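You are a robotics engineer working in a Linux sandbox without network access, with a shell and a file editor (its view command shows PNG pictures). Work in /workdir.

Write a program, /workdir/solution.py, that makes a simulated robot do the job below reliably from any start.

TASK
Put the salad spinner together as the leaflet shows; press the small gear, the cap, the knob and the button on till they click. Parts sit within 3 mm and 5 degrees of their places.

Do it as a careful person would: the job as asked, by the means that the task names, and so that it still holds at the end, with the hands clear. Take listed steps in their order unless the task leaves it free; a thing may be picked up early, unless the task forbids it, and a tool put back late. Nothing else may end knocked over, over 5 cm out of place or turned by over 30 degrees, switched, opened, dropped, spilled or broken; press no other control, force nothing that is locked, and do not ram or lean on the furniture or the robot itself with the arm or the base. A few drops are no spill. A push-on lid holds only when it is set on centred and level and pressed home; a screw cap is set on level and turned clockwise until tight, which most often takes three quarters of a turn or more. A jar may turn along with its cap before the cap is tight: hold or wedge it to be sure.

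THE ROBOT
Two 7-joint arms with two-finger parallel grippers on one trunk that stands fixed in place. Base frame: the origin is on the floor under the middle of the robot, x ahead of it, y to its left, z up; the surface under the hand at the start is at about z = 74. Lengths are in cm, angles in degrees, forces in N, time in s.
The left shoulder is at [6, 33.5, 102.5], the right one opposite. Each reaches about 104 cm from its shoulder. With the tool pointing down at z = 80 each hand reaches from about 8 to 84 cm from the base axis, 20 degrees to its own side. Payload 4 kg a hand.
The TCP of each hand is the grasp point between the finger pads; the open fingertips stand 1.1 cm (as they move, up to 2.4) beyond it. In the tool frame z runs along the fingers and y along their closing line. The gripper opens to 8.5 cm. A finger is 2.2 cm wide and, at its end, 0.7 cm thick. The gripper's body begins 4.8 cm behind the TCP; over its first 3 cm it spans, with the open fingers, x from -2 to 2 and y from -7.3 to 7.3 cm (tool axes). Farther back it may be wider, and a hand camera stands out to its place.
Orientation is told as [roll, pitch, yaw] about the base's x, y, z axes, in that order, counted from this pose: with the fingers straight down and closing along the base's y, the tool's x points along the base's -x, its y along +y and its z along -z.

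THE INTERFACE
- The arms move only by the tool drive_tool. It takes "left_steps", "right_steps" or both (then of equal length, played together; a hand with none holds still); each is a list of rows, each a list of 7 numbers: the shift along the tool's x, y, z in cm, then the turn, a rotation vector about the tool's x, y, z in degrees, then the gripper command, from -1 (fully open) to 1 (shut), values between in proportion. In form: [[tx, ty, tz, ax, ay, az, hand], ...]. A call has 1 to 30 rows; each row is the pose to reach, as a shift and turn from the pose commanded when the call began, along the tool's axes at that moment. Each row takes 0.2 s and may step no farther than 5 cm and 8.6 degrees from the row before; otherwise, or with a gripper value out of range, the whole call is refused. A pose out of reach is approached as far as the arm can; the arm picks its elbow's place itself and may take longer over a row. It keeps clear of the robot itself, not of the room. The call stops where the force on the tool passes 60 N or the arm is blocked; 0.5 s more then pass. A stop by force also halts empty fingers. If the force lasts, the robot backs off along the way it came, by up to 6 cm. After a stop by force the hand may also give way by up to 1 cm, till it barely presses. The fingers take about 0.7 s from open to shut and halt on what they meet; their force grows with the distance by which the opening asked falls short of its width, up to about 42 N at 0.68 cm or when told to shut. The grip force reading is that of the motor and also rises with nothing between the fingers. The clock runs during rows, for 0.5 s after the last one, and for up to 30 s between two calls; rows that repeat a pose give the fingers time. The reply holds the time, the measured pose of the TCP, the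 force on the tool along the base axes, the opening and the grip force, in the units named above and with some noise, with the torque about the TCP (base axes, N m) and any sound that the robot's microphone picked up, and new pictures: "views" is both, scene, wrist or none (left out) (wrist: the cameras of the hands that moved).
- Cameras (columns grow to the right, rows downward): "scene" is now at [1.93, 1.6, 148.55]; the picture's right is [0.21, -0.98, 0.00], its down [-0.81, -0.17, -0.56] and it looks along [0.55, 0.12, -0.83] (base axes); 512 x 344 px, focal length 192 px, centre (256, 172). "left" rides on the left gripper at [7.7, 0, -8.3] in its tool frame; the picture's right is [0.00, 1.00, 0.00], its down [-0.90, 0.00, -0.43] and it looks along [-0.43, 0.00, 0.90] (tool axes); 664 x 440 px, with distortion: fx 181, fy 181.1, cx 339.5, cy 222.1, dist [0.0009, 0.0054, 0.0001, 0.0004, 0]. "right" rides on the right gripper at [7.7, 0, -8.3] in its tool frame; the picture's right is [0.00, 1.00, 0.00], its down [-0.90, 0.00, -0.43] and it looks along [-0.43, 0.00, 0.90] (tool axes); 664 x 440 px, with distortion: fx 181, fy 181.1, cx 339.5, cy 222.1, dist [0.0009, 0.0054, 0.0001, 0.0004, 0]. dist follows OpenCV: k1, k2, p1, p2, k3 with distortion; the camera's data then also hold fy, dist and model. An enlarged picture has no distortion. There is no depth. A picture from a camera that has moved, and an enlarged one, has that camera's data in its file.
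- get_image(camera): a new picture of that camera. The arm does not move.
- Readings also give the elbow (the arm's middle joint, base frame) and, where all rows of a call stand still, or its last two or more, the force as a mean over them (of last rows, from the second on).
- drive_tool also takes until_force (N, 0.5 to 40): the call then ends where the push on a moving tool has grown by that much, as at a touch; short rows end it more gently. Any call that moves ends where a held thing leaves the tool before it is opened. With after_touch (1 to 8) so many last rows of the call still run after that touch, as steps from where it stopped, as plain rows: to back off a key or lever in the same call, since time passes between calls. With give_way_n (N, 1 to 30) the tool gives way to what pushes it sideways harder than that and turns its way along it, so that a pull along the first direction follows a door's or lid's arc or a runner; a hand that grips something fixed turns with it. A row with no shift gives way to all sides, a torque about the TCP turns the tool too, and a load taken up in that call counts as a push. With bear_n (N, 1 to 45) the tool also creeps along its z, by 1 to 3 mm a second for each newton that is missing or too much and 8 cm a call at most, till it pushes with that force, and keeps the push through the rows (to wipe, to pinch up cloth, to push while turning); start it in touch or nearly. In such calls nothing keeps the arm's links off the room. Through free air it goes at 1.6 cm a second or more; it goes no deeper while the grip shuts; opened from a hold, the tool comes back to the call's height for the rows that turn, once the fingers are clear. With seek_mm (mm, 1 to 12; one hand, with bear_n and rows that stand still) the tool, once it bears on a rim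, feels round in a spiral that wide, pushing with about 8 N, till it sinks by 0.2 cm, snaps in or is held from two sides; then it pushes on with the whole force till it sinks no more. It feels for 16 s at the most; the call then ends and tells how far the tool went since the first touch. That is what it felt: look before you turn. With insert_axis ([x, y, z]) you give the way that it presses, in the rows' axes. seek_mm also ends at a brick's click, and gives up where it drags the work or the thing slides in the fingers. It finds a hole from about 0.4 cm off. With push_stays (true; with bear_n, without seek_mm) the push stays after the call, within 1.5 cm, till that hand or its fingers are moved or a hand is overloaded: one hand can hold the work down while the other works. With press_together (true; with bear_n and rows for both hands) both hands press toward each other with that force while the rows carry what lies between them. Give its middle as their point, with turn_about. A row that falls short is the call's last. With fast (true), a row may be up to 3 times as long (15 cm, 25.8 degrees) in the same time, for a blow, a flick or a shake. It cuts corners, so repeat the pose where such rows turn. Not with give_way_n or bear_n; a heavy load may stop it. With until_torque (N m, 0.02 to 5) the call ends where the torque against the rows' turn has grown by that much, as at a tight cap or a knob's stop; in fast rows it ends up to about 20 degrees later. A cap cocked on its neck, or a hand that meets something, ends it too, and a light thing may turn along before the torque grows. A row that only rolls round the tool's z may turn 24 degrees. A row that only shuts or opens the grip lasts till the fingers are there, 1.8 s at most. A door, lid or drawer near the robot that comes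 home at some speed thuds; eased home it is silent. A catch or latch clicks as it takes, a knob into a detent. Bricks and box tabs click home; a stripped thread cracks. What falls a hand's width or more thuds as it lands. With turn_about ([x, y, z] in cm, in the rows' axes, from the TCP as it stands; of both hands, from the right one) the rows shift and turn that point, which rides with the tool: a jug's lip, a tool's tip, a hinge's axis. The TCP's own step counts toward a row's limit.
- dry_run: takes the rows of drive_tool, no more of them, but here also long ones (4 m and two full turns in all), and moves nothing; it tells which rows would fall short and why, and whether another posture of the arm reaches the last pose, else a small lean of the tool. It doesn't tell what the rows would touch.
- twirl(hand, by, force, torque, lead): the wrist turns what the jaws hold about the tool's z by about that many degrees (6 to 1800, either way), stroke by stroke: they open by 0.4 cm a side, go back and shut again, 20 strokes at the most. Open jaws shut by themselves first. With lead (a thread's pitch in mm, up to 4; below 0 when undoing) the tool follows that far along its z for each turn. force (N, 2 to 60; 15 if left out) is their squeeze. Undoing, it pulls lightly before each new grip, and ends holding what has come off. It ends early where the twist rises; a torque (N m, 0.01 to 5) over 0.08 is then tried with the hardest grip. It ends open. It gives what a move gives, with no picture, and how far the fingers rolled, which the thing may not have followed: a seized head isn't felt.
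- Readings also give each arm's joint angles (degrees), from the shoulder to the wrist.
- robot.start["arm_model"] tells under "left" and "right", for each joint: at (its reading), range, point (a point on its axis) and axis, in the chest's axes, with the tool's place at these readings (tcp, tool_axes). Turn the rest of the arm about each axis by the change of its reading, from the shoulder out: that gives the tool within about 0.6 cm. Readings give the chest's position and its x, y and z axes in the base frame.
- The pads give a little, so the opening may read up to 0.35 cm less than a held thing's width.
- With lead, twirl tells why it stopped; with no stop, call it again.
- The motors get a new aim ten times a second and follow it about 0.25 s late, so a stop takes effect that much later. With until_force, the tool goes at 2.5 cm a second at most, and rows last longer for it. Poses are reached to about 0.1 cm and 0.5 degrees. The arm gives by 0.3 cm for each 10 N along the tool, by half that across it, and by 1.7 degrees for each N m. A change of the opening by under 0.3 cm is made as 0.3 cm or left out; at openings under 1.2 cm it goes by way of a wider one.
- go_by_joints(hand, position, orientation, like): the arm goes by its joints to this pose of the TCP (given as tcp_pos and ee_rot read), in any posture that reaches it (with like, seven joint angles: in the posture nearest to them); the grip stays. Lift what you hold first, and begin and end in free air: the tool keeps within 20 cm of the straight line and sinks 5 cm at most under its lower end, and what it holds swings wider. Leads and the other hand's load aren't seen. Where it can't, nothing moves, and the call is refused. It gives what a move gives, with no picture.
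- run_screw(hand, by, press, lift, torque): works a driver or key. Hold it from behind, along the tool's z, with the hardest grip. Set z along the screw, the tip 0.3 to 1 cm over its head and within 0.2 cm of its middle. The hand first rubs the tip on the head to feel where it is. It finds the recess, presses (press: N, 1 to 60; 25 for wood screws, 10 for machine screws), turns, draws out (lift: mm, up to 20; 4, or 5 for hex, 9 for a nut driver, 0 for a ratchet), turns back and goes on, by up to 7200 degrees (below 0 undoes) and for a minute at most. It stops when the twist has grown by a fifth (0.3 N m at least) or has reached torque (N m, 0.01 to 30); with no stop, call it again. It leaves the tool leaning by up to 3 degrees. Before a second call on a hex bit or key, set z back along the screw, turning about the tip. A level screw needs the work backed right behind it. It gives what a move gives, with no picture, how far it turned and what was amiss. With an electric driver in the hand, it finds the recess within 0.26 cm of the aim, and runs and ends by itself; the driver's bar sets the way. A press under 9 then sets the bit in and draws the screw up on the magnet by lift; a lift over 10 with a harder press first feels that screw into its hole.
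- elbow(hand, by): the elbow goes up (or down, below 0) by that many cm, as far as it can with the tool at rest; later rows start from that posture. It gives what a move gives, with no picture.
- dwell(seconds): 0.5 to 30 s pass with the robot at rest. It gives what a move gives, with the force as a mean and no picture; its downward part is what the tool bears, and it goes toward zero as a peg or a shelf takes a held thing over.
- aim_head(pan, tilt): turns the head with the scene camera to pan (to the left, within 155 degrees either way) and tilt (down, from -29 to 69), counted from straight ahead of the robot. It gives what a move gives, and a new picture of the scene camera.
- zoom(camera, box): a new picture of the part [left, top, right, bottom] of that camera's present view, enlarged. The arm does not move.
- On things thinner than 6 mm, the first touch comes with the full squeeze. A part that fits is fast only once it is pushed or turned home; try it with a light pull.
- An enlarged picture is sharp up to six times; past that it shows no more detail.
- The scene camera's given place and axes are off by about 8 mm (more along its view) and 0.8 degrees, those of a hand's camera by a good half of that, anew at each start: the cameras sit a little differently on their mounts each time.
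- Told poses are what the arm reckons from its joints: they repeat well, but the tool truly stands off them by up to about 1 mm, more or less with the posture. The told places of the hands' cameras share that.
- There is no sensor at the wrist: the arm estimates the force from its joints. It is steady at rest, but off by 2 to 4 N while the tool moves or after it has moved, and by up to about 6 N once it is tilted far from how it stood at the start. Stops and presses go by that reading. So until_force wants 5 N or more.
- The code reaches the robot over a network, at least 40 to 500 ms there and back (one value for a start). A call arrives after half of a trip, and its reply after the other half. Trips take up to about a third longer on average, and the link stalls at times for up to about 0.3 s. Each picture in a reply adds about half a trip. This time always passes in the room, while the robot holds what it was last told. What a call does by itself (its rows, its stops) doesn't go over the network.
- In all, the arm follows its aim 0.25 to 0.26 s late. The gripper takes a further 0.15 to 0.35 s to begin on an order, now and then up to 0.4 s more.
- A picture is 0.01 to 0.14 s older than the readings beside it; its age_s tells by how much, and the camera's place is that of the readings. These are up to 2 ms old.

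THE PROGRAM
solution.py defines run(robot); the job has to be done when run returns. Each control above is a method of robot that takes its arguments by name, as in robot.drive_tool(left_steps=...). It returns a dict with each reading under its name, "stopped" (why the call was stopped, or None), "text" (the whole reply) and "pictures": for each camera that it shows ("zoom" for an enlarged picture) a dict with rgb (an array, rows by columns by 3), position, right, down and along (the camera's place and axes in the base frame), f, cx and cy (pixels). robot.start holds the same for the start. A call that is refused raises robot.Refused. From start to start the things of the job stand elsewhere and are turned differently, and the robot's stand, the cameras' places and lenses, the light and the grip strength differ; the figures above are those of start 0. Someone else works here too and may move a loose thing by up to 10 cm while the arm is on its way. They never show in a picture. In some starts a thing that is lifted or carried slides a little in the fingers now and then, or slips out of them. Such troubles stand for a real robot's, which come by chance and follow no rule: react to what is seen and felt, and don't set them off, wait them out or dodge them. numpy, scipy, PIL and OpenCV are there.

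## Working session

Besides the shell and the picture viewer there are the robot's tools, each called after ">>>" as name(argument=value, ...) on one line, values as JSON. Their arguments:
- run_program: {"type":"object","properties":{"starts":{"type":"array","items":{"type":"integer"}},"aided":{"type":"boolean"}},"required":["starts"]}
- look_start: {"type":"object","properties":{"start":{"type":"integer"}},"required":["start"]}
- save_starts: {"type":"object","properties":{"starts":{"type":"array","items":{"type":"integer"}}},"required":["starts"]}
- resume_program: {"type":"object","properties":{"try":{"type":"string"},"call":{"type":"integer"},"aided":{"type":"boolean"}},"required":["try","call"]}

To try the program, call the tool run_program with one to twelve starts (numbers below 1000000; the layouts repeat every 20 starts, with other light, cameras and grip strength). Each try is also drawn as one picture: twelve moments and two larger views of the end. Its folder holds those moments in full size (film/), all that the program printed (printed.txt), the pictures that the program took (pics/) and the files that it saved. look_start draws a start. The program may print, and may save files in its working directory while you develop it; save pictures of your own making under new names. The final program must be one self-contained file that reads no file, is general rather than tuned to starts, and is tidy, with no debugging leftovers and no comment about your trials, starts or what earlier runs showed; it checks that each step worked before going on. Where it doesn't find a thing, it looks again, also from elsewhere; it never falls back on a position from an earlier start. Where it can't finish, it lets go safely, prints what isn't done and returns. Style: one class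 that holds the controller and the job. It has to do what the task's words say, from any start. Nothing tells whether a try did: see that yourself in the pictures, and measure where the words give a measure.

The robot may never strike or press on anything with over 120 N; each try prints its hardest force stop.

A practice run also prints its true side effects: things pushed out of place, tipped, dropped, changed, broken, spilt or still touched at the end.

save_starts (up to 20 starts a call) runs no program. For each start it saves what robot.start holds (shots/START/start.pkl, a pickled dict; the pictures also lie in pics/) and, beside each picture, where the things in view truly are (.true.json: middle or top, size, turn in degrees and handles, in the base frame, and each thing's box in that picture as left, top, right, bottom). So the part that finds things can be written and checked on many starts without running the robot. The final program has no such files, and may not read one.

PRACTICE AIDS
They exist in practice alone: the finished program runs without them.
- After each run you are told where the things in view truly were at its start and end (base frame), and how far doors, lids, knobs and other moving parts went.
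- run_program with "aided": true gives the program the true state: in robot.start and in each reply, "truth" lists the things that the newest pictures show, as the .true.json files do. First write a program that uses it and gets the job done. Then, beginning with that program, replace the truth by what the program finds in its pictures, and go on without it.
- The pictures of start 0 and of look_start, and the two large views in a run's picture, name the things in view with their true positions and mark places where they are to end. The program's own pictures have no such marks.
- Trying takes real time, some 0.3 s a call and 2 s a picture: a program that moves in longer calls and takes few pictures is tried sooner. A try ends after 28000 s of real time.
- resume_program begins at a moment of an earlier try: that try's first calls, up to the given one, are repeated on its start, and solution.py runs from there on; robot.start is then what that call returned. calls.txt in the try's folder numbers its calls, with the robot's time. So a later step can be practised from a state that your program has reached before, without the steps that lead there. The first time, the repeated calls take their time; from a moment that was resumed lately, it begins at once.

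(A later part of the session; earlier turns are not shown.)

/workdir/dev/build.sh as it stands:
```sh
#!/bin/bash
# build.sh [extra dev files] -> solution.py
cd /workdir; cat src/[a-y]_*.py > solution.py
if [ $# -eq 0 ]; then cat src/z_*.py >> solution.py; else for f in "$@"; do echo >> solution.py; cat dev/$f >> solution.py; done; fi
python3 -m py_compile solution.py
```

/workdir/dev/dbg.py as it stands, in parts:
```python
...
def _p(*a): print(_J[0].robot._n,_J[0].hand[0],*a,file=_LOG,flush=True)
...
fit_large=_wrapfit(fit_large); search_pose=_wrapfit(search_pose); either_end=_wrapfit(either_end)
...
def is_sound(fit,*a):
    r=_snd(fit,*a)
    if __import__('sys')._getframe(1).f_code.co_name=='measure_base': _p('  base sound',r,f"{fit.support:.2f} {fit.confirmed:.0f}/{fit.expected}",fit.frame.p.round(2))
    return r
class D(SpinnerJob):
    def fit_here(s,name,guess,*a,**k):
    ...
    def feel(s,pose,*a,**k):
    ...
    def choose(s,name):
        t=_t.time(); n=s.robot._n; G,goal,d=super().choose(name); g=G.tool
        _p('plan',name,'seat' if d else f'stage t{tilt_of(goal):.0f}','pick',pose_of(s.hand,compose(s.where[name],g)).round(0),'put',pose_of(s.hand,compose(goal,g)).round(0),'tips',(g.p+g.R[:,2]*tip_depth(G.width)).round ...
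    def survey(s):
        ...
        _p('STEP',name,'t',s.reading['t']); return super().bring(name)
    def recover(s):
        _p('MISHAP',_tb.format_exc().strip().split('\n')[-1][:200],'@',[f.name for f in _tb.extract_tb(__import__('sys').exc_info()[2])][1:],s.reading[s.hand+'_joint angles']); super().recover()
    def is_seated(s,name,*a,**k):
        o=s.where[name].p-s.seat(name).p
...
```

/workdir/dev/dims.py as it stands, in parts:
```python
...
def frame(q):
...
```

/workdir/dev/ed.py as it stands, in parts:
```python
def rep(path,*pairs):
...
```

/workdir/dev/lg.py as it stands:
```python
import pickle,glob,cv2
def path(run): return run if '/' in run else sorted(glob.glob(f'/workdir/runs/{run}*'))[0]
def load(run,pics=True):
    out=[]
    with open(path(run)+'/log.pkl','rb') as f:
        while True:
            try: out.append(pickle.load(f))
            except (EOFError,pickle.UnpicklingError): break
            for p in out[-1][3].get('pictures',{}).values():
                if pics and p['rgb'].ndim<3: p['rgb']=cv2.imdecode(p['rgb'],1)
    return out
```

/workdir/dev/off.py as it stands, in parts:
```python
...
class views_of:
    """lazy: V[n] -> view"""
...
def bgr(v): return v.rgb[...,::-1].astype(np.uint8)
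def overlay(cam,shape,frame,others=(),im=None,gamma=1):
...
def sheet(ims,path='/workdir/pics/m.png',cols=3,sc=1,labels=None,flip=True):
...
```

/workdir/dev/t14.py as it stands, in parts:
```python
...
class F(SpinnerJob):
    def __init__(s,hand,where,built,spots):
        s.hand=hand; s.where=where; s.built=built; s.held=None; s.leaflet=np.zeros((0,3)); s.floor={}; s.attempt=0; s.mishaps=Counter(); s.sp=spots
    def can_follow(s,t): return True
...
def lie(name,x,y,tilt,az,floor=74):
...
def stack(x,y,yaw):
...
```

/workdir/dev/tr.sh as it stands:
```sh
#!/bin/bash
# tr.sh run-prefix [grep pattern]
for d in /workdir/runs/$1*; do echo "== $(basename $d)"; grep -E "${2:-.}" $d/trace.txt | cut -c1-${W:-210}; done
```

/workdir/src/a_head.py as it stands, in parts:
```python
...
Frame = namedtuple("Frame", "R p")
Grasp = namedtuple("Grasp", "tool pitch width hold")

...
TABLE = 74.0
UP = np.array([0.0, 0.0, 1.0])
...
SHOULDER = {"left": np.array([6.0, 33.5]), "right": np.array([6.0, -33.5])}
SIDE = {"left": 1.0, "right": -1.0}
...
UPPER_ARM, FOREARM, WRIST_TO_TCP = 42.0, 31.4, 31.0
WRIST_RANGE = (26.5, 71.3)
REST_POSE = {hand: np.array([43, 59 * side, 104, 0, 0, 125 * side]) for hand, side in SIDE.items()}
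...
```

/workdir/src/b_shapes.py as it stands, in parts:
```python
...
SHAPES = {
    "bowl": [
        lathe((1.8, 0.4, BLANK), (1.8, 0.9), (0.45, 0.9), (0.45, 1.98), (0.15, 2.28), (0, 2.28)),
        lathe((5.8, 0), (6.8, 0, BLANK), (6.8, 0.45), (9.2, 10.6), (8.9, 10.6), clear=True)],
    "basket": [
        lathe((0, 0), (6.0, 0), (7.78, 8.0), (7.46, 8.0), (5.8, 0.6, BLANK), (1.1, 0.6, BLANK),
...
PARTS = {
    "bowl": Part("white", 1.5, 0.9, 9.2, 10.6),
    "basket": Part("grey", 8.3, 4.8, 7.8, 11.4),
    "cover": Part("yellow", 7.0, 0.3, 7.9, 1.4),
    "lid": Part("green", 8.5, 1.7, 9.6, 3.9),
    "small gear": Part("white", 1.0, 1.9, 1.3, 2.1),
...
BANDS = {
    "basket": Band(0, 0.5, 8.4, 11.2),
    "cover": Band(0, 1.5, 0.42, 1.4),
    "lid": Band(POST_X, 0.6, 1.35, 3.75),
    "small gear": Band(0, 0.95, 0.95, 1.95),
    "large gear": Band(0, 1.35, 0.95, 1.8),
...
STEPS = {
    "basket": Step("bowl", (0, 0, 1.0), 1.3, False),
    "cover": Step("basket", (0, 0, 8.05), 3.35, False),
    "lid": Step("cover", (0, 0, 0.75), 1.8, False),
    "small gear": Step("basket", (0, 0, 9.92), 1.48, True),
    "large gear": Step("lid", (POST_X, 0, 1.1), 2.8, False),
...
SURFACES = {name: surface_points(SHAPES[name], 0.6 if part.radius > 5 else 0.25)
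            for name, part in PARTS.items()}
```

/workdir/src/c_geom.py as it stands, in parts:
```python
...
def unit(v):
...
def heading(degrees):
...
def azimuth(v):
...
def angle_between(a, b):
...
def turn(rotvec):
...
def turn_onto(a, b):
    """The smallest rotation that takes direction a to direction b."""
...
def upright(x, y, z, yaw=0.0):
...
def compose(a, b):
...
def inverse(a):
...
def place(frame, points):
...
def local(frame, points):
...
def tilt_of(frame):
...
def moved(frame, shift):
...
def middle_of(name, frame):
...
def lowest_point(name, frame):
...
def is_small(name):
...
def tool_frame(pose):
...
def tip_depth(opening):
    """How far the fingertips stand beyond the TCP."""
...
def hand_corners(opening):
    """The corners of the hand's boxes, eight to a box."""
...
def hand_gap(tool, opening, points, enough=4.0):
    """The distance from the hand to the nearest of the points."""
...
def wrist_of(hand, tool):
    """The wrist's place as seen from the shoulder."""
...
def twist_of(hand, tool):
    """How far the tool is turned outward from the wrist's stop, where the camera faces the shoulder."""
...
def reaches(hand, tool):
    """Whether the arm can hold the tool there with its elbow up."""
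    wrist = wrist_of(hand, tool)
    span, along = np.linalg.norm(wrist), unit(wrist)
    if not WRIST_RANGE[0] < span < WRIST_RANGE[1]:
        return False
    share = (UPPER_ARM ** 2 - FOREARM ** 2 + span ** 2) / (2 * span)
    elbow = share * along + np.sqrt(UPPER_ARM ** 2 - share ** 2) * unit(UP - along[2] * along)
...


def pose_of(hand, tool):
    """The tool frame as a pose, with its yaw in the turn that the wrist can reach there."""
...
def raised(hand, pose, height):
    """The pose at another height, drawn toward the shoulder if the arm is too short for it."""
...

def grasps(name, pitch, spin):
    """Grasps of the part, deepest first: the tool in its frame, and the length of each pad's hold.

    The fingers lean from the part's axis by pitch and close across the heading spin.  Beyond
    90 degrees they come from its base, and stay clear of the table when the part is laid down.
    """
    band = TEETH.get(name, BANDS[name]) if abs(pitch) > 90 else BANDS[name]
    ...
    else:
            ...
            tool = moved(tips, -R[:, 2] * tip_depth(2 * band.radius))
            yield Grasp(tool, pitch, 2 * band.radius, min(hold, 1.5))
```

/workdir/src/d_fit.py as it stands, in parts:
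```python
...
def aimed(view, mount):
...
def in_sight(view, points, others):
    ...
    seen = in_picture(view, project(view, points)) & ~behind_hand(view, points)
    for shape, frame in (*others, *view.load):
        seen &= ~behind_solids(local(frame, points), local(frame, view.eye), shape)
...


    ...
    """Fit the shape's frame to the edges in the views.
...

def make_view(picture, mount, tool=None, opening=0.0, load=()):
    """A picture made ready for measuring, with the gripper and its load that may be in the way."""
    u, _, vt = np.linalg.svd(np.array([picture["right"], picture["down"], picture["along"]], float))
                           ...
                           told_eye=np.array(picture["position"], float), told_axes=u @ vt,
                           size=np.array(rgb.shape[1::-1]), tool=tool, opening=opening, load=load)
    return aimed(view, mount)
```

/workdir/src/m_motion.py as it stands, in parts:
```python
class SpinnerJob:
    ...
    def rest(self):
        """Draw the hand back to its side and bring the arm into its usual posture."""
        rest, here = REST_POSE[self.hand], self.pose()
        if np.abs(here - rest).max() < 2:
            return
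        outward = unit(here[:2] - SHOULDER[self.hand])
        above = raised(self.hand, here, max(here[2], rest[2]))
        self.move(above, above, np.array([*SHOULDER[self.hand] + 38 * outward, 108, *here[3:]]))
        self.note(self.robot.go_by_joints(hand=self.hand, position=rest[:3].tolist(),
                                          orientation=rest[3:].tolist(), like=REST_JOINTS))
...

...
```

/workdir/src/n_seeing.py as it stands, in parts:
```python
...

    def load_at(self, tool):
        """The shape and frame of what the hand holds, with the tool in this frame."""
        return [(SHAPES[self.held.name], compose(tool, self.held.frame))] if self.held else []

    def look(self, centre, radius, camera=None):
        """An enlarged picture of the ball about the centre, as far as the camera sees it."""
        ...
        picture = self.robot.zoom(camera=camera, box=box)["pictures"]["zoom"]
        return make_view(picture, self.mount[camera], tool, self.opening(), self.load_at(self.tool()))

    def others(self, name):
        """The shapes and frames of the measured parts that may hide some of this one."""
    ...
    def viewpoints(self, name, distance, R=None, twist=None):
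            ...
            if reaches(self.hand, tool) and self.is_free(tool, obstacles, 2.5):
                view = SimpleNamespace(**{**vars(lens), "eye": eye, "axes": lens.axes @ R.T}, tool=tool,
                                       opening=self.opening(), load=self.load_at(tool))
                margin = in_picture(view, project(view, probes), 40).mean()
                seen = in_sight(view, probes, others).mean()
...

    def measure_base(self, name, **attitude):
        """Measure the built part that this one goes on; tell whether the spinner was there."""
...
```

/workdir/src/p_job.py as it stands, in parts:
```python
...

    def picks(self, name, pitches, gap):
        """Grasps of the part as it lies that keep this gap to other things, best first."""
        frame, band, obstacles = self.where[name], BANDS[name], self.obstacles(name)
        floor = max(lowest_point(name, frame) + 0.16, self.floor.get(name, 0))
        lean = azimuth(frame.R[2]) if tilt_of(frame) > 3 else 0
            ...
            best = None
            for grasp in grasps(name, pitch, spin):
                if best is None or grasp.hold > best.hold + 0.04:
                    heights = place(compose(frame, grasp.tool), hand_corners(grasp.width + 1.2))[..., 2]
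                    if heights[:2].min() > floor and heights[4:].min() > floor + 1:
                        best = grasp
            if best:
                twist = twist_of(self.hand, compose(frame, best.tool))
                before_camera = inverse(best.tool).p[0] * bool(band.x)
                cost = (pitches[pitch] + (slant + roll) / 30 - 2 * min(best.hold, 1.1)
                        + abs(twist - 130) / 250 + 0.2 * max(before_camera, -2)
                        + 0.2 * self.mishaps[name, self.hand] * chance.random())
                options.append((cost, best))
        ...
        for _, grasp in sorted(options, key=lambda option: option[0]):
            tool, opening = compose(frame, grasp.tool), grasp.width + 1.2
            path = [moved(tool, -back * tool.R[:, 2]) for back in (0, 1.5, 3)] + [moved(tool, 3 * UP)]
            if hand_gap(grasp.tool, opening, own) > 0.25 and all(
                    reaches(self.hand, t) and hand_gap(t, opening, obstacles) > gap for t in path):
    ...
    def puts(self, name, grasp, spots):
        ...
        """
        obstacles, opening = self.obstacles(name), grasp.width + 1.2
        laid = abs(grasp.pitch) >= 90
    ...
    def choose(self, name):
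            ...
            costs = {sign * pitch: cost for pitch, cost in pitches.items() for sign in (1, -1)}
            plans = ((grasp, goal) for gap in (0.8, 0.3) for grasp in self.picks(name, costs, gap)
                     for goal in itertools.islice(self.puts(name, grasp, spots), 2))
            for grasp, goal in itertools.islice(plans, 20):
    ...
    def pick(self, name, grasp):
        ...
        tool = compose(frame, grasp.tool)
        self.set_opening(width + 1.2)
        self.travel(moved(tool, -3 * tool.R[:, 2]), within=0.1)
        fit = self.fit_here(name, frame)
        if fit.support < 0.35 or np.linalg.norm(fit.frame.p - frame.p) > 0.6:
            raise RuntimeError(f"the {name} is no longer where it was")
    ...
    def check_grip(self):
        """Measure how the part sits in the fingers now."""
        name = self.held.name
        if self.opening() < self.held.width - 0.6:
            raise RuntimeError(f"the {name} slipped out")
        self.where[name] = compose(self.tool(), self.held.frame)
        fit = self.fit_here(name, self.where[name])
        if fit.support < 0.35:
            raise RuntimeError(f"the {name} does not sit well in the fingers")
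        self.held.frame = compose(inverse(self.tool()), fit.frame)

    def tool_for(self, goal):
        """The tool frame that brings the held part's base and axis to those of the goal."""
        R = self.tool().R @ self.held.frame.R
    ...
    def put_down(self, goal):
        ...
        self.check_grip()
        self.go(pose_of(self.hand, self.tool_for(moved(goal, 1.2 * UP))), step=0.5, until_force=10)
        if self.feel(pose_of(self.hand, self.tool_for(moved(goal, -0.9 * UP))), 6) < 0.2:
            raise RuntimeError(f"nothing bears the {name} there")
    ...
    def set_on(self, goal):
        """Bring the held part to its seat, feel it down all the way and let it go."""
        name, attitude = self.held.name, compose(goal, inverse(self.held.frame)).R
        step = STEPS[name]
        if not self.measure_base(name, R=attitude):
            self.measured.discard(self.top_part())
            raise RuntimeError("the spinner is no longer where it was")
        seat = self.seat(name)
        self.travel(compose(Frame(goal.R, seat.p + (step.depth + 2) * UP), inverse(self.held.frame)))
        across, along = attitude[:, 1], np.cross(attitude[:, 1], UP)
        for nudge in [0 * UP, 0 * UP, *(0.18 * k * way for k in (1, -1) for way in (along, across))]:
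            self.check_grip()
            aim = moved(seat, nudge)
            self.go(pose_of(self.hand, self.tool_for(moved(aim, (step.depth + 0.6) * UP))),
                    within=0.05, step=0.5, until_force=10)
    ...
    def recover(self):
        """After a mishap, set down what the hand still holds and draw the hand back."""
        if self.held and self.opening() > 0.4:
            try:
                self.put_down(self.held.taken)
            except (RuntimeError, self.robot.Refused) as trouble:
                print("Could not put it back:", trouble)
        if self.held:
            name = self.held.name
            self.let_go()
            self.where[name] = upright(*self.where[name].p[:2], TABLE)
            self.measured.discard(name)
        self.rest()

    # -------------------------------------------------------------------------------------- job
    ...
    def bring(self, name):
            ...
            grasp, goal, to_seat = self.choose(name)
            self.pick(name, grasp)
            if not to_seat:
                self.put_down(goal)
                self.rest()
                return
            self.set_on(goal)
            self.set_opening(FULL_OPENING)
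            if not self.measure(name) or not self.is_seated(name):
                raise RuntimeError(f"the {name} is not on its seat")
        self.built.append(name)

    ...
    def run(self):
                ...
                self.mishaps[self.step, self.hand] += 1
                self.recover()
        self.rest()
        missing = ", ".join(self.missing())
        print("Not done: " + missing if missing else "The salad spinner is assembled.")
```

```bash
cd /workdir/dev; cat > t15.py <<'E'
exec(open('t14.py').read().split("if __name__")[0])
W=stack(47.7,-7.6,180); W['cap']=upright(42.66,-7.66,86.8)
p=np.array([26.25,-34.75,74.95]); ax=unit(np.array([27.83,-34.2,75.39])-p)
W['knob']=Frame(turn_onto(UP,ax),p); print(tilt_of(W['knob']),azimuth(ax))
W['button']=lie('button',26.8,-30.6,90,-177)
for hand in SIDE:
    j=F(hand,W,list(W)[:6],[(42,-28),(48,-30),(36,-20),(50,-40)])
    name='knob'; frame=W[name]; obstacles=j.obstacles(name); floor=lowest_point(name,frame)+.16
    lean=azimuth(frame.R[2])
    for pitch in (25,45,55,65,75,85,90,115):
      for sg in (1,-1):
        for spin in lean+np.arange(0,360,15):
            R = frame.R @ tool_frame([0, 0, 0, 0, sg*pitch, spin]).R
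            slant, roll = angle_between(R[:, 2], -UP), abs(angle_between(R[:, 1], UP) - 90)
            if slant>60 or roll>6: continue
            g=list(grasps(name,sg*pitch,spin))
            g=[x for x in g if place(compose(frame, x.tool), hand_corners(x.width + 1.2))[:2,:, 2].min()>floor]
            if not g: print(hand,sg*pitch,'none'); continue
            g=max(g,key=lambda x:x.hold); t=compose(frame,g.tool); w=wrist_of(hand,t)
            print(hand,sg*pitch,f'slant {slant:.0f} hold {g.hold:.2f} span {np.linalg.norm(w):.0f} twist {twist_of(hand,t):.0f} reach',reaches(hand,t),f'gap {hand_gap(t,g.width+1.2,obstacles):.2f}')
E
timeout 250 python3 t15.py
```

```text
75.2647932212538 19.19307179074987
left 25 slant 50 hold 1.50 span 75 twist 252 reach False gap 0.00
left -25 slant 50 hold 1.50 span 75 twist 72 reach False gap 0.00
left 45 slant 30 hold 1.50 span 73 twist 258 reach False gap 0.00
left -45 slant 30 hold 1.50 span 73 twist 78 reach False gap 0.00
left 55 slant 20 hold 1.50 span 72 twist 262 reach False gap 0.00
left -55 slant 20 hold 1.50 span 72 twist 82 reach False gap 0.00
left 65 slant 10 hold 1.50 span 71 twist 267 reach False gap 0.00
left -65 slant 10 hold 1.50 span 71 twist 87 reach False gap 0.00
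left 75 slant 0 hold 1.50 span 71 twist 271 reach False gap 0.00
left -75 slant 0 hold 1.50 span 71 twist 91 reach False gap 0.00
left 85 slant 10 hold 1.50 span 72 twist 276 reach False gap 0.00
left -85 slant 10 hold 1.50 span 72 twist 96 reach False gap 0.00
left 90 slant 15 hold 1.50 span 72 twist 278 reach False gap 0.00
left -90 slant 15 hold 1.50 span 72 twist 98 reach False gap 0.00
left 115 slant 40 hold 1.50 span 75 twist 288 reach False gap 0.00
left -115 slant 40 hold 1.50 span 75 twist 108 reach False gap 0.00
right 25 slant 50 hold 1.50 span 47 twist 170 reach True gap 0.00
right -25 slant 50 hold 1.50 span 47 twist -10 reach False gap 0.00
right 45 slant 30 hold 1.50 span 37 twist 168 reach True gap 0.00
right -45 slant 30 hold 1.50 span 37 twist -12 reach False gap 0.00
right 55 slant 20 hold 1.50 span 33 twist 166 reach True gap 0.00
right -55 slant 20 hold 1.50 span 33 twist -14 reach False gap 0.00
right 65 slant 10 hold 1.50 span 28 twist 163 reach True gap 0.00
right -65 slant 10 hold 1.50 span 28 twist -17 reach False gap 0.00
right 75 slant 0 hold 1.50 span 22 twist 159 reach False gap 0.00
right -75 slant 0 hold 1.50 span 22 twist -21 reach False gap 0.00
right 85 slant 10 hold 1.50 span 17 twist 152 reach False gap 0.00
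right -85 slant 10 hold 1.50 span 17 twist -28 reach False gap 0.00
right 90 slant 15 hold 1.50 span 15 twist 146 reach False gap 0.00
right -90 slant 15 hold 1.50 span 15 twist 326 reach False gap 0.00
right 115 slant 40 hold 1.50 span 8 twist 87 reach False gap 0.00
right -115 slant 40 hold 1.50 span 8 twist 267 reach False gap 0.00
```

```bash
cd /workdir; W=190 dev/tr.sh 014_start111 'button' | head -5; cd dev; cat > t16.py <<'E'
exec(open('off.py').read())
V=views_of('014_start111'); ns=[n for n in V if 353<n<378]; print(ns)
ims=[bgr(V[n]) for n in ns]
sheet(ims,cols=3,sc=.6,labels=ns)
E
timeout 200 python3 t16.py
```

```text
== 014_start111
317 r   ends button 0.22
317 r search_pose button [ 27.73 -30.53  74.96] t90.4 y109 sup 0.80 112/135 st0.02 err [-0.17  0.06 -0.05] T90 
[356, 358, 360, 365, 367, 369, 374, 377]
```

View /workdir/pics/m.png

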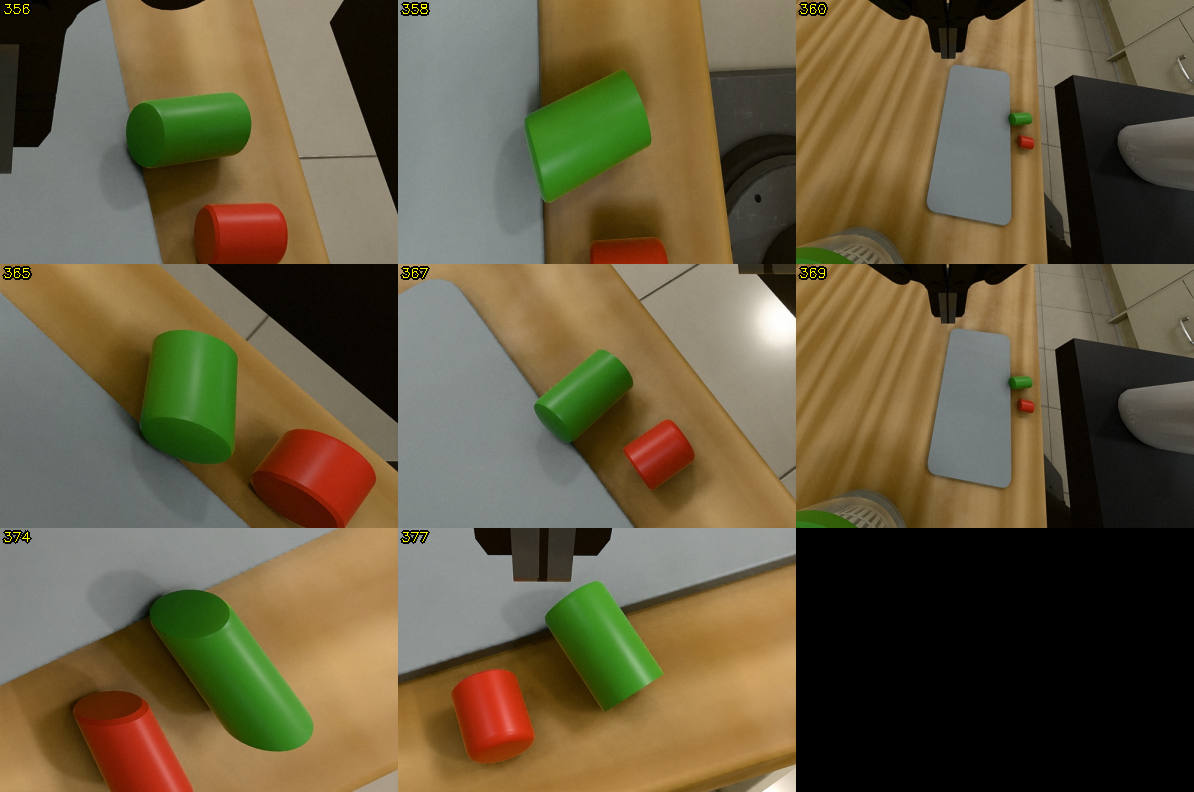

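```bash
cd /workdir/dev; cat > t17.py <<'E'
exec(open('off.py').read())
import re,lg
ims=[];L=[]
for run in ('014_start104','014_start106','014_start110','014_start111'):
    V=views_of(run)
    for m in re.finditer(r'^(\d+) (.) held (basket|cover|lid) \[(.*?)\] t(\S+) y(\S+)',open(lg.path(run)+'/trace.txt').read(),re.M):
        n=int(m[1]); v=V[n]; name=m[3]; T=v.truth; p=np.fromstring(m[4],sep=' ')
        if p[2]<77: continue
        held=upright(*p,float(m[6])); v.load=[(SHAPES[name],held)]
        c=np.array(T['spinner bowl']['centre']); 
        if np.linalg.norm((c-p)[:2])>2: continue
        parts={'basket':['bowl'],'cover':['bowl','basket'],'lid':['bowl','basket','cover']}[name]; Z={'bowl':0,'basket':1,'cover':9.05}
        shape=[SimpleNamespace(**{**vars(s),'at':s.at+Z[q]*UP}) for q in parts for s in SHAPES[q]]
        out=[]
        for d in (0,1.5,4):
            f=fit_shape([v],shape,upright(c[0]+d*.6,c[1]+d*.8,74),(.2,.2,.1,.5,1e-3),0.2)
            out.append(f"{f.support:.2f}/{f.expected}")
            if not d: ims.append(overlay(f.cameras[0],shape,f.frame)); L.append(f'{run[-3:]} {name} {f.support:.2f}')
        print(run,n,name,out)
sheet(ims[:12],cols=4,sc=.48,labels=L)
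E
timeout 400 python3 t17.py
```

```text
014_start104 69 basket ['0.86/105', '0.97/55', '0.30/81']
014_start104 99 cover ['0.74/44', '0.00/0', '0.00/0']
014_start104 140 lid ['0.00/0', '0.00/0', '0.20/29']
014_start106 70 basket ['0.78/102', '0.29/63', '0.28/77']
014_start106 104 cover ['0.82/57', '0.25/3', '0.02/3']
014_start106 138 lid ['0.00/0', '0.15/3', '0.00/2']
014_start110 73 basket ['0.78/106', '0.66/65', '0.31/75']
014_start110 140 cover ['0.82/58', '0.00/0', '0.00/0']
014_start110 178 lid ['0.64/28', '0.32/25', '0.26/59']
014_start110 183 lid ['0.16/2', '0.24/3', '0.27/38']
014_start111 112 basket ['0.91/102', '0.39/28', '0.32/76']
014_start111 144 cover ['0.89/49', '0.00/0', '0.00/0']
014_start111 182 lid ['0.25/3', '0.16/3', '0.13/34']
```

View /workdir/pics/m.png

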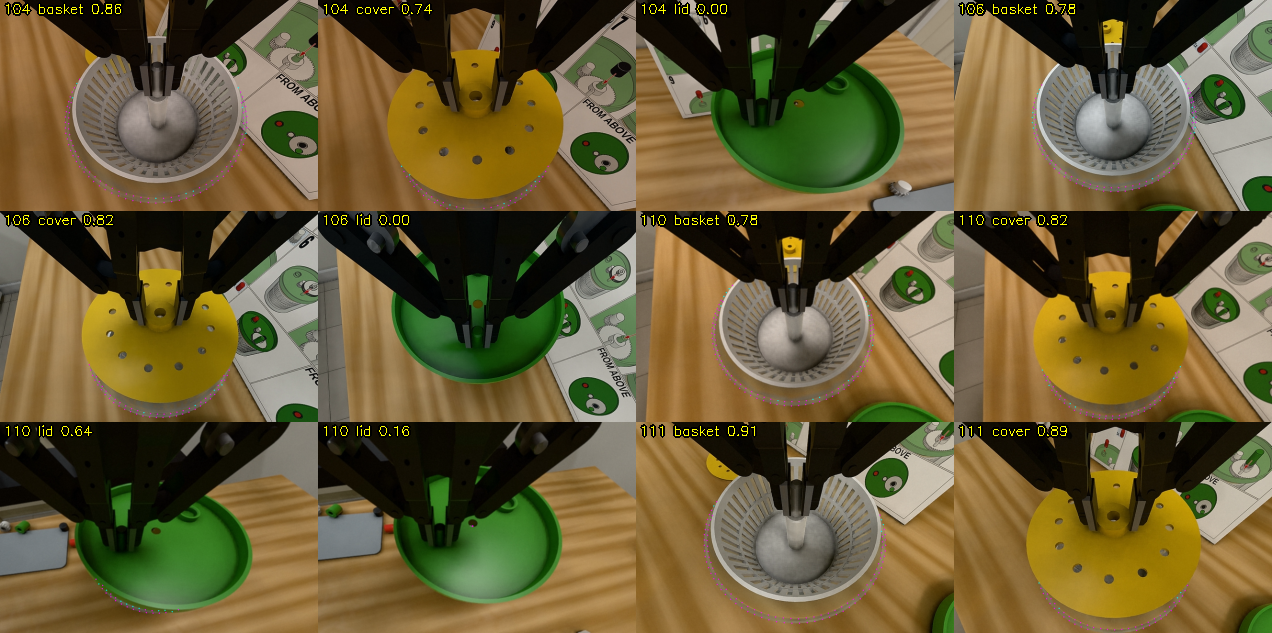

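```bash
cd /workdir; python3 - <<'E'
import sys; sys.path.insert(0,'dev')
from ed import rep
rep('src/a_head.py','Grasp = namedtuple("Grasp", "tool pitch width hold")','Grasp = namedtuple("Grasp", "tool pitch width opening hold")')
rep('src/c_geom.py','''    """Whether the arm can hold the tool there with its elbow up."""
    wrist = wrist_of(hand, tool)
    span, along = np.linalg.norm(wrist), unit(wrist)
    if not WRIST_RANGE[0] < span < WRIST_RANGE[1]:
        return False
''','''    """Whether the arm can hold the tool there with its elbow up, clear of the other arm."""
    wrist = wrist_of(hand, tool)
    span, along = np.linalg.norm(wrist), unit(wrist)
    column = place(tool, [(0, 0, 0), (0, 0, -WRIST_TO_TCP)])[:, :2] - SHOULDER[hand] * [1, -1]
    if not WRIST_RANGE[0] < span < WRIST_RANGE[1] or np.linalg.norm(column, axis=1).min() < 19:
        return False
''',
'def grasps(name, pitch, spin):','def grasps(name, pitch, spin, play):',
'''    The fingers lean from the part's axis by pitch and close across the heading spin.  Beyond
    90 degrees they come from its base, and stay clear of the table when the part is laid down.
''','''    The fingers lean from the part's axis by pitch, close across the heading spin and come with
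    some play on each side.  Beyond a pitch of 90 degrees they come from the part's base, and stay
    clear of the table when it is laid down.
''',
'yield Grasp(tool, pitch, 2 * band.radius, min(hold, 1.5))','yield Grasp(tool, pitch, 2 * band.radius, 2 * (band.radius + play), min(hold, 1.5))')
rep('src/m_motion.py','''        rest, here = REST_POSE[self.hand], self.pose()
        if np.abs(here - rest).max() < 2:
            return
        outward = unit(here[:2] - SHOULDER[self.hand])
        above = raised(self.hand, here, max(here[2], rest[2]))
        self.move(above, above, np.array([*SHOULDER[self.hand] + 38 * outward, 108, *here[3:]]))
        self.note(''','''        rest, shoulder = REST_POSE[self.hand], SHOULDER[self.hand]
        if np.abs(self.pose() - rest).max() < 2:
            return
        for ahead in (0, 5, 10):
            here = self.pose() + [ahead, 0, 0, 0, 0, 0]
            above = raised(self.hand, here, max(here[2], rest[2]))
            nearer = np.array([*shoulder + 38 * unit(here[:2] - shoulder), 108, *here[3:]])
            self.move(above, above, nearer)
            if self.pose()[2] > rest[2] - 3:
                break
        else:
            raise RuntimeError("the hand could not be drawn back")
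        self.note(''')
rep('src/n_seeing.py','''    def others(self, name):''','''    def view_from(self, tool):
        """What the hand camera's view would be with the tool in this frame, without a picture."""
        lens = self.lens[self.hand]
        return SimpleNamespace(**{**vars(lens), "eye": place(tool, lens.eye), "axes": lens.axes @ tool.R.T},
                               tool=tool, opening=self.opening(), load=[])

    def others(self, name):''',
'''    def load_at(self, tool):
        """The shape and frame of what the hand holds, with the tool in this frame."""
        return [(SHAPES[self.held.name], compose(tool, self.held.frame))] if self.held else []

''','',
'''        return make_view(picture, self.mount[camera], tool, self.opening(), self.load_at(self.tool()))''','''        return make_view(picture, self.mount[camera], tool, self.opening())''',
'''                view = SimpleNamespace(**{**vars(lens), "eye": eye, "axes": lens.axes @ R.T}, tool=tool,
                                       opening=self.opening(), load=self.load_at(tool))
''','''                view = self.view_from(tool)
''',
'tool=tool, opening=self.opening(), load=[])','tool=tool, opening=self.opening())')
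rep('src/d_fit.py','for shape, frame in (*others, *view.load):','for shape, frame in others:',
'def make_view(picture, mount, tool=None, opening=0.0, load=()):','def make_view(picture, mount, tool=None, opening=0.0):',
'with the gripper and its load that may be in the way','with the gripper that may be in the way',
'tool=tool, opening=opening, load=load)\n    return aimed(view, mount)\n\n','tool=tool, opening=opening)\n    return aimed(view, mount)')
s=open('src/n_seeing.py').read()
i=s.index('    def measure_base(')
s=s[:i]+'''    def spinner_shape(self):
        """The uppermost large part with all that is built on it, as one shape in its frame."""
        top = self.top_part()
        return [SimpleNamespace(**{**vars(solid), "at": local(self.where[top], place(frame, solid.at))})
                for name, frame in self.where.items() if name in self.built[self.built.index(top):]
                for solid in SHAPES[name]]

    def measure_base(self, name, attitude):
        """Measure the built part that this one goes on, with the tool in the given attitude."""
        base, top = STEPS[name].base, self.top_part()
        target = top if base in self.built[:self.built.index(top)] else base
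        views = self.views_of(target, 1.5, R=attitude) or self.views_of(target, 1.5)
        whole = views and fit_shape(views, self.spinner_shape(), self.where[top], (1, 1, 0.2, 1, 3), 1.2)
        if not views or not is_sound(whole):
            self.measured.discard(top)
            raise RuntimeError("the spinner is no longer where it was")
        self.record(top, whole.frame)
        fit = fit_large(views, base, self.where[base], self.others(base), shift=0.15, rise=0.2, tilt=1)
        if is_sound(fit):
            self.where[base] = fit.frame

    def check_spinner(self):
        """Make sure that the spinner has stayed in place, as far as the hand's load lets it be seen."""
        top, load = self.top_part(), (SHAPES[self.held.name], self.where[self.held.name])
        view = self.look(middle_of(top, self.where[top]), PARTS[top].radius + 2)
        fit = fit_shape([view], self.spinner_shape(), self.where[top], (0.2, 0.2, 0.1, 0.5, 1), 0.2, [load])
        if fit.expected > 40 and (fit.support < 0.42 or np.linalg.norm(fit.frame.p - self.where[top].p) > 0.7):
            self.measured.discard(top)
            raise RuntimeError("the spinner is no longer where it was")

    def fit_here(self, name, guess, alternatives=()):
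        """Fit the part in one picture from where the hand is, else from the alternative guesses."""
        part, others = PARTS[name], self.others(name)
        view = self.look(middle_of(name, guess), np.hypot(part.radius, part.height / 2) + 1.2)

        def fit_from(frame, leeway):
            return fit_shape([view], SHAPES[name], frame, (leeway,) * 3 + (12 * leeway,) * 2, leeway,
                             others, windows=(9, 7, 5, 4, 3, 2))

        near, wider = fit_from(guess, 0.15), [fit_from(guess, 0.9)]
        if not is_sound(near, 0.7):
            wider += [fit_from(frame, 0.45) for frame in alternatives]
        best = max(wider, key=merit)
        return best if merit(best) > merit(near) + 0.05 * near.expected else near
'''
open('src/n_seeing.py','w').write(s)
rep('src/p_job.py','''    def picks(self, name, pitches, gap):
        """Grasps of the part as it lies that keep this gap to other things, best first."""
        frame, band, obstacles = self.where[name], BANDS[name], self.obstacles(name)
''','''    def picks(self, name, pitches, play, gap):
        """Grasps of the part as it lies that keep this gap to other things, best first."""
        frame, band, obstacles = self.where[name], BANDS[name], self.obstacles(name)
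        middle, others = middle_of(name, frame), self.others(name)
        beside = obstacles[np.linalg.norm(obstacles - middle, axis=1) < 5]
''',
'''            for grasp in grasps(name, pitch, spin):
                if best is None or grasp.hold > best.hold + 0.04:
                    heights = place(compose(frame, grasp.tool), hand_corners(grasp.width + 1.2))[..., 2]
                    if heights[:2].min() > floor and heights[4:].min() > floor + 1:
                        best = grasp
            if best:
                twist = twist_of(self.hand, compose(frame, best.tool))
                before_camera = inverse(best.tool).p[0] * bool(band.x)
                cost = (pitches[pitch] + (slant + roll) / 30 - 2 * min(best.hold, 1.1)
                        + abs(twist - 130) / 250 + 0.2 * max(before_camera, -2)
''','''            for grasp in grasps(name, pitch, spin, play):
                if best is None or grasp.hold > best.hold + 0.04:
                    tool = compose(frame, grasp.tool)
                    heights = place(tool, hand_corners(grasp.opening))[..., 2]
                    if (heights[:2].min() > floor and heights[4:].min() > floor + 1
                            and hand_gap(tool, grasp.opening, beside) > gap):
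                        best = grasp
            if best:
                tool = compose(frame, best.tool)
                view = self.view_from(moved(tool, -3 * tool.R[:, 2]))
                before_camera = inverse(best.tool).p[0] * bool(band.x)
                cost = (pitches[pitch] + (slant + roll) / 30 - 2 * min(best.hold, 1.1)
                        + abs(twist_of(self.hand, tool) - 130) / 250 + 0.2 * max(before_camera, -2)
                        - is_small(name) * in_sight(view, place(frame, SURFACES[name][::40]), others).mean()
''',
'''            tool, opening = compose(frame, grasp.tool), grasp.width + 1.2
''','''            tool, opening = compose(frame, grasp.tool), grasp.opening
''',
'if hand_gap(grasp.tool, opening, own) > 0.25 and all(','if hand_gap(grasp.tool, opening, own) > 0.4 * play and all(',
'obstacles, opening = self.obstacles(name), grasp.width + 1.2','obstacles, opening = self.obstacles(name), grasp.width + 1.2',
'''            plans = ((grasp, goal) for gap in (0.8, 0.3) for grasp in self.picks(name, costs, gap)
''','''            plans = ((grasp, goal) for play, gap in ((0.6, 0.8), (0.6, 0.3), (0.3, 0.25), (0.25, 0.02))
                     for grasp in self.picks(name, costs, play, gap)
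''',
'''        self.set_opening(width + 1.2)
''','''        self.set_opening(grasp.opening)
''',
'if fit.support < 0.35 or np.linalg.norm(fit.frame.p - frame.p) > 0.6:','if fit.expected > 25 and (fit.support < 0.35 or np.linalg.norm(fit.frame.p - frame.p) > 0.6):',
'''        """Measure how the part sits in the fingers now."""
        name = self.held.name
        if self.opening() < self.held.width - 0.6:
            raise RuntimeError(f"the {name} slipped out")
        self.where[name] = compose(self.tool(), self.held.frame)
        fit = self.fit_here(name, self.where[name])
        if fit.support < 0.35:
            raise RuntimeError(f"the {name} does not sit well in the fingers")
        self.held.frame = compose(inverse(self.tool()), fit.frame)
''','''        """Measure how the part sits in the fingers now; tell whether that could be seen."""
        name, tool = self.held.name, self.tool()
        if self.opening() < self.held.width - 0.9:
            raise RuntimeError(f"the {name} slipped out")
        self.where[name] = compose(tool, self.held.frame)
        pinch = Frame(tool.R, place(tool, [0, 0, tip_depth(self.opening()) - 0.5]))
        slid = [compose(moved(pinch, -slide * UP), compose(Frame(turn([0, swing, 0]), 0 * UP),
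                                                           compose(inverse(pinch), self.where[name])))
                for slide in (0, 0.7, 1.4, 2.1) for swing in np.radians([0, 7, -7, 14, -14])]
        fit = self.fit_here(name, self.where[name], slid)
        if fit.support > 0.42:
            self.where[name], self.held.frame = fit.frame, compose(inverse(tool), fit.frame)
        return fit.support > 0.42
''',
'''        self.go(pose_of(self.hand, self.tool_for(moved(goal, 1.2 * UP))), step=0.5, until_force=10)
        if self.feel(''','''        self.go(pose_of(self.hand, self.tool_for(moved(goal, 2.5 * UP))), step=0.5, until_force=10)
        if self.feel(''',
'''        name, attitude = self.held.name, compose(goal, inverse(self.held.frame)).R
        step = STEPS[name]
        if not self.measure_base(name, R=attitude):
            self.measured.discard(self.top_part())
            raise RuntimeError("the spinner is no longer where it was")
        seat = self.seat(name)
        self.travel(compose(Frame(goal.R, seat.p + (step.depth + 2) * UP), inverse(self.held.frame)))
        across, along = attitude[:, 1], np.cross(attitude[:, 1], UP)
        for nudge in [0 * UP, 0 * UP, *(0.18 * k * way for k in (1, -1) for way in (along, across))]:
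            self.check_grip()
            aim = moved(seat, nudge)
''','''        name = self.held.name
        step, seat = STEPS[name], self.seat(name)
        self.travel(compose(Frame(goal.R, seat.p + (step.depth + 2.5) * UP), inverse(self.held.frame)))
        across = self.tool().R[:, 1]
        ways = np.cross(across, UP), across
        for nudge in [0 * UP, 0 * UP, *(0.18 * k * way for k in (1, -1) for way in ways)]:
            if not self.check_grip():
                raise RuntimeError(f"the {name} does not sit well in the fingers")
            self.check_spinner()
            aim = moved(seat, nudge)
''',
'''            self.pick(name, grasp)
            if not to_seat:
                self.put_down(goal)
                self.rest()
                return
            self.set_on(goal)
''','''            if not to_seat:
                self.pick(name, grasp)
                self.put_down(goal)
                self.rest()
                return
            self.measure_base(name, goal.R @ grasp.tool.R)
            self.pick(name, grasp)
            self.set_on(goal)
''',
'''        """After a mishap, set down what the hand still holds and draw the hand back."""
        if self.held and self.opening() > 0.4:
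            try:
                self.put_down(self.held.taken)
            except (RuntimeError, self.robot.Refused) as trouble:
                print("Could not put it back:", trouble)
        if self.held:
            name = self.held.name
            self.let_go()
            self.where[name] = upright(*self.where[name].p[:2], TABLE)
            self.measured.discard(name)
        self.rest()
''','''        """Set down what the hand still holds and draw the hand back."""
        for action in (self.put_back, self.give_up_load, self.rest):
            try:
                action()
            except (RuntimeError, self.robot.Refused) as trouble:
                print("While freeing the hand:", trouble)

    def put_back(self):
        if self.held and self.opening() > 0.4:
            self.put_down(self.held.taken)

    def give_up_load(self):
        """Open the fingers after a load is lost, and expect the part on the table below."""
        if self.held:
            name = self.held.name
            self.let_go()
            self.where[name] = upright(*self.where[name].p[:2], TABLE)
            self.measured.discard(name)
''',
'''                self.recover()
        self.rest()
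        missing''','''                self.recover()
        self.recover()
        missing''')
rep('dev/dbg.py','''    def recover(s):
        _p('MISHAP\'''','''    def recover(s):
        if __import__('sys').exc_info()[0]: _p('MISHAP\'''',
"s.reading[s.hand+'_joint angles']); super().recover()","s.reading[s.hand+'_joint angles'])\n        super().recover()",
"if __import__('sys')._getframe(1).f_code.co_name=='measure_base': _p(","if __import__('sys')._getframe(1).f_code.co_name=='measure_base': _p(",
"f'p{G.pitch} h{G.hold:.2f}'","f'p{G.pitch} h{G.hold:.2f} o{G.opening-G.width:.1f}'",
"class D(SpinnerJob):","""_fs=fit_shape
def fit_shape(*a,**k):
    f=_fs(*a,**k)
    if __import__('sys')._getframe(1).f_code.co_name=='check_spinner': _p(f"  spinner {f.support:.2f}/{f.expected}",(f.frame.p-a[2].p).round(2))
    return f
class D(SpinnerJob):""")
E
cd dev; python3 - <<'E'
from ed import rep
rep('dev/t14.py',"s.sp=spots","s.sp=spots; s.measured=set(where); s.lens={h:SimpleNamespace(eye=np.array([7.7,0,-8.3]),axes=np.array([[0,1,0],[-.9,0,-.43],[-.43,0,.9]]),f=181,centre=np.array([339.5,222]),size=np.array([664.,440])) for h in SIDE}\n    def opening(s): return 3.0")
E
cat > t15.py <<'E'
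exec(open('t14.py').read().split("if __name__")[0])
W=stack(47.7,-7.6,180); W['cap']=upright(42.66,-7.66,86.8)
p=np.array([26.25,-34.75,74.95]); ax=unit(np.array([27.83,-34.2,75.39])-p)
W['knob']=Frame(turn_onto(UP,ax),p)
W['button']=lie('button',26.7,-30.55,90,-177)
for name in ('knob','button'):
  for hand in SIDE:
    j=F(hand,W,list(W)[:6],[(42,-28),(48,-30),(36,-20),(50,-40)]); t=time.time()
    try:
        g,goal,seat=j.choose(name); T=compose(W[name],g.tool)
        print(name,hand,g[1:],pose_of(hand,T).round(1),'tips',place(T,[0,0,tip_depth(g.width)]).round(2),'gap',hand_gap(T,g.opening,j.obstacles(name)),tilt_of(goal),time.time()-t)
    except RuntimeError as e: print(name,hand,e,time.time()-t)
  del W[name]
E
timeout 500 python3 t15.py
```

```text
knob left there is no way to take the knob 1.0328648090362549
knob right (65, 2.1, 3.3, np.float64(0.65)) [  29.4  -33.6   77.9   -0.   -10.3 -160.8] tips [ 29.   -33.79  75.46] gap 0.35126934399288967 0.0 0.6097581386566162
button left (90, 2.0, 3.2, 1.5) [ 26.6 -30.6  76.8   0.    0.    3. ] tips [ 26.55 -30.56  74.3 ] gap 4.0 90.0 0.18639469146728516
button right (-115, 2.0, 3.2, np.float64(1.35)) [  27.8  -30.5   77.    -0.   -25.  -177. ] tips [ 26.8  -30.54  74.71] gap 4.0 90.0 0.18273329734802246
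```

```bash
cd /workdir/dev; W=200 ./tr.sh 011_start113 'held lid' | head -3; cat > t18.py <<'E'
exec(open('t14.py').read().split("if __name__")[0])
o={}; exec(open('off.py').read(),o)
for run,n,name,yaw in (('014_start110',178,'lid',-71),('014_start110',428,'knob',0),('014_start110',431,'knob',0),('014_start110',487,'knob',0),('011_start113',None,'lid',None)):
    if n is None:
        import re,lg
        m=re.search(r'^(\d+) . held lid .* y(\S+) sup',open(lg.path(run)+'/trace.txt').read(),re.M); n=int(m[1]); yaw=float(m[2])
    v=o['views_of'](run)[n]; tips=place(v.tool,[0,0,tip_depth(2*BANDS[name].radius)])
    f=upright(*tips-BANDS[name].low*UP-BANDS[name].x*heading(yaw),yaw)
    j=F(v.hand,{name:f},[],[]); j.tool=lambda:v.tool; j.look=lambda *a:v; j.opening=lambda:v.opening
    j.held=SimpleNamespace(name=name,frame=compose(inverse(v.tool),f),width=2*BANDS[name].radius)
    fh=j.fit_here; R=[]
    j.fit_here=lambda *a:(R.append(fh(*a)),R[-1])[1]
    t=time.time(); ok=j.check_grip(); T=v.truth[o['TN'][name]]
    print(run,n,name,ok,o['show'](R[-1]),'err',(middle_of(name,R[-1].frame)-T['centre']).round(2),T['tilt'],'moved',(middle_of(name,R[-1].frame)-middle_of(name,f)).round(2),f'{time.time()-t:.1f}s')
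E
timeout 500 python3 t18.py
```

```text
== 011_start113
159 r held lid [ 60.27 -17.93  76.88] t1.7 y-65 sup 0.81 291/359 st0.00 err [0.1  0.02 0.03] T2 d [0.01 0.12 0.07] w 1.19
247 r held lid [ 59.96 -17.83  77.19] t1.0 y-66 sup 0.32 113/354 st0.00 err [-0.42 -0.11  0.64] T10 d [-0.23 -0.1  -0.1 ] w 1.16
014_start110 178 lid True p=[58.187 11.488 87.365] tilt=5.60 az=165 yaw=-72.8 sup=0.82 225/275 strain=0.000 err [0.   0.04 0.01] 6 moved [ 0.18  0.12 -0.38] 1.0s
014_start110 428 knob True p=[58.437  4.893 88.057] tilt=6.36 az=62 yaw=-0.2 sup=0.79 68/86 strain=0.000 err [0.03 0.06 0.05] 6 moved [ 0.13  0.42 -1.34] 0.4s
014_start110 431 knob True p=[62.041 -9.706 75.565] tilt=6.81 az=75 yaw=-0.1 sup=0.84 70/83 strain=0.000 err [-0.01  0.09  0.05] 7 moved [ 0.05  0.45 -1.33] 0.4s
014_start110 487 knob True p=[58.219  4.771 89.282] tilt=0.27 az=-97 yaw=-0.0 sup=0.72 63/88 strain=0.000 err [ 0.02  0.06 -0.02] 0 moved [-0.05  0.   -0.03] 0.2s
011_start113 159 lid True p=[ 60.268 -17.93   76.876] tilt=1.66 az=64 yaw=-64.6 sup=0.81 291/360 strain=0.000 err [0.09 0.02 0.03] 2 moved [ 0.03 -0.05 -0.08] 0.2s
```

```bash
cd /workdir; dev/build.sh rec.py dbg.py; rm -rf runs/013_* runs/00[2-8]_*
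```

```text
(no output)
```

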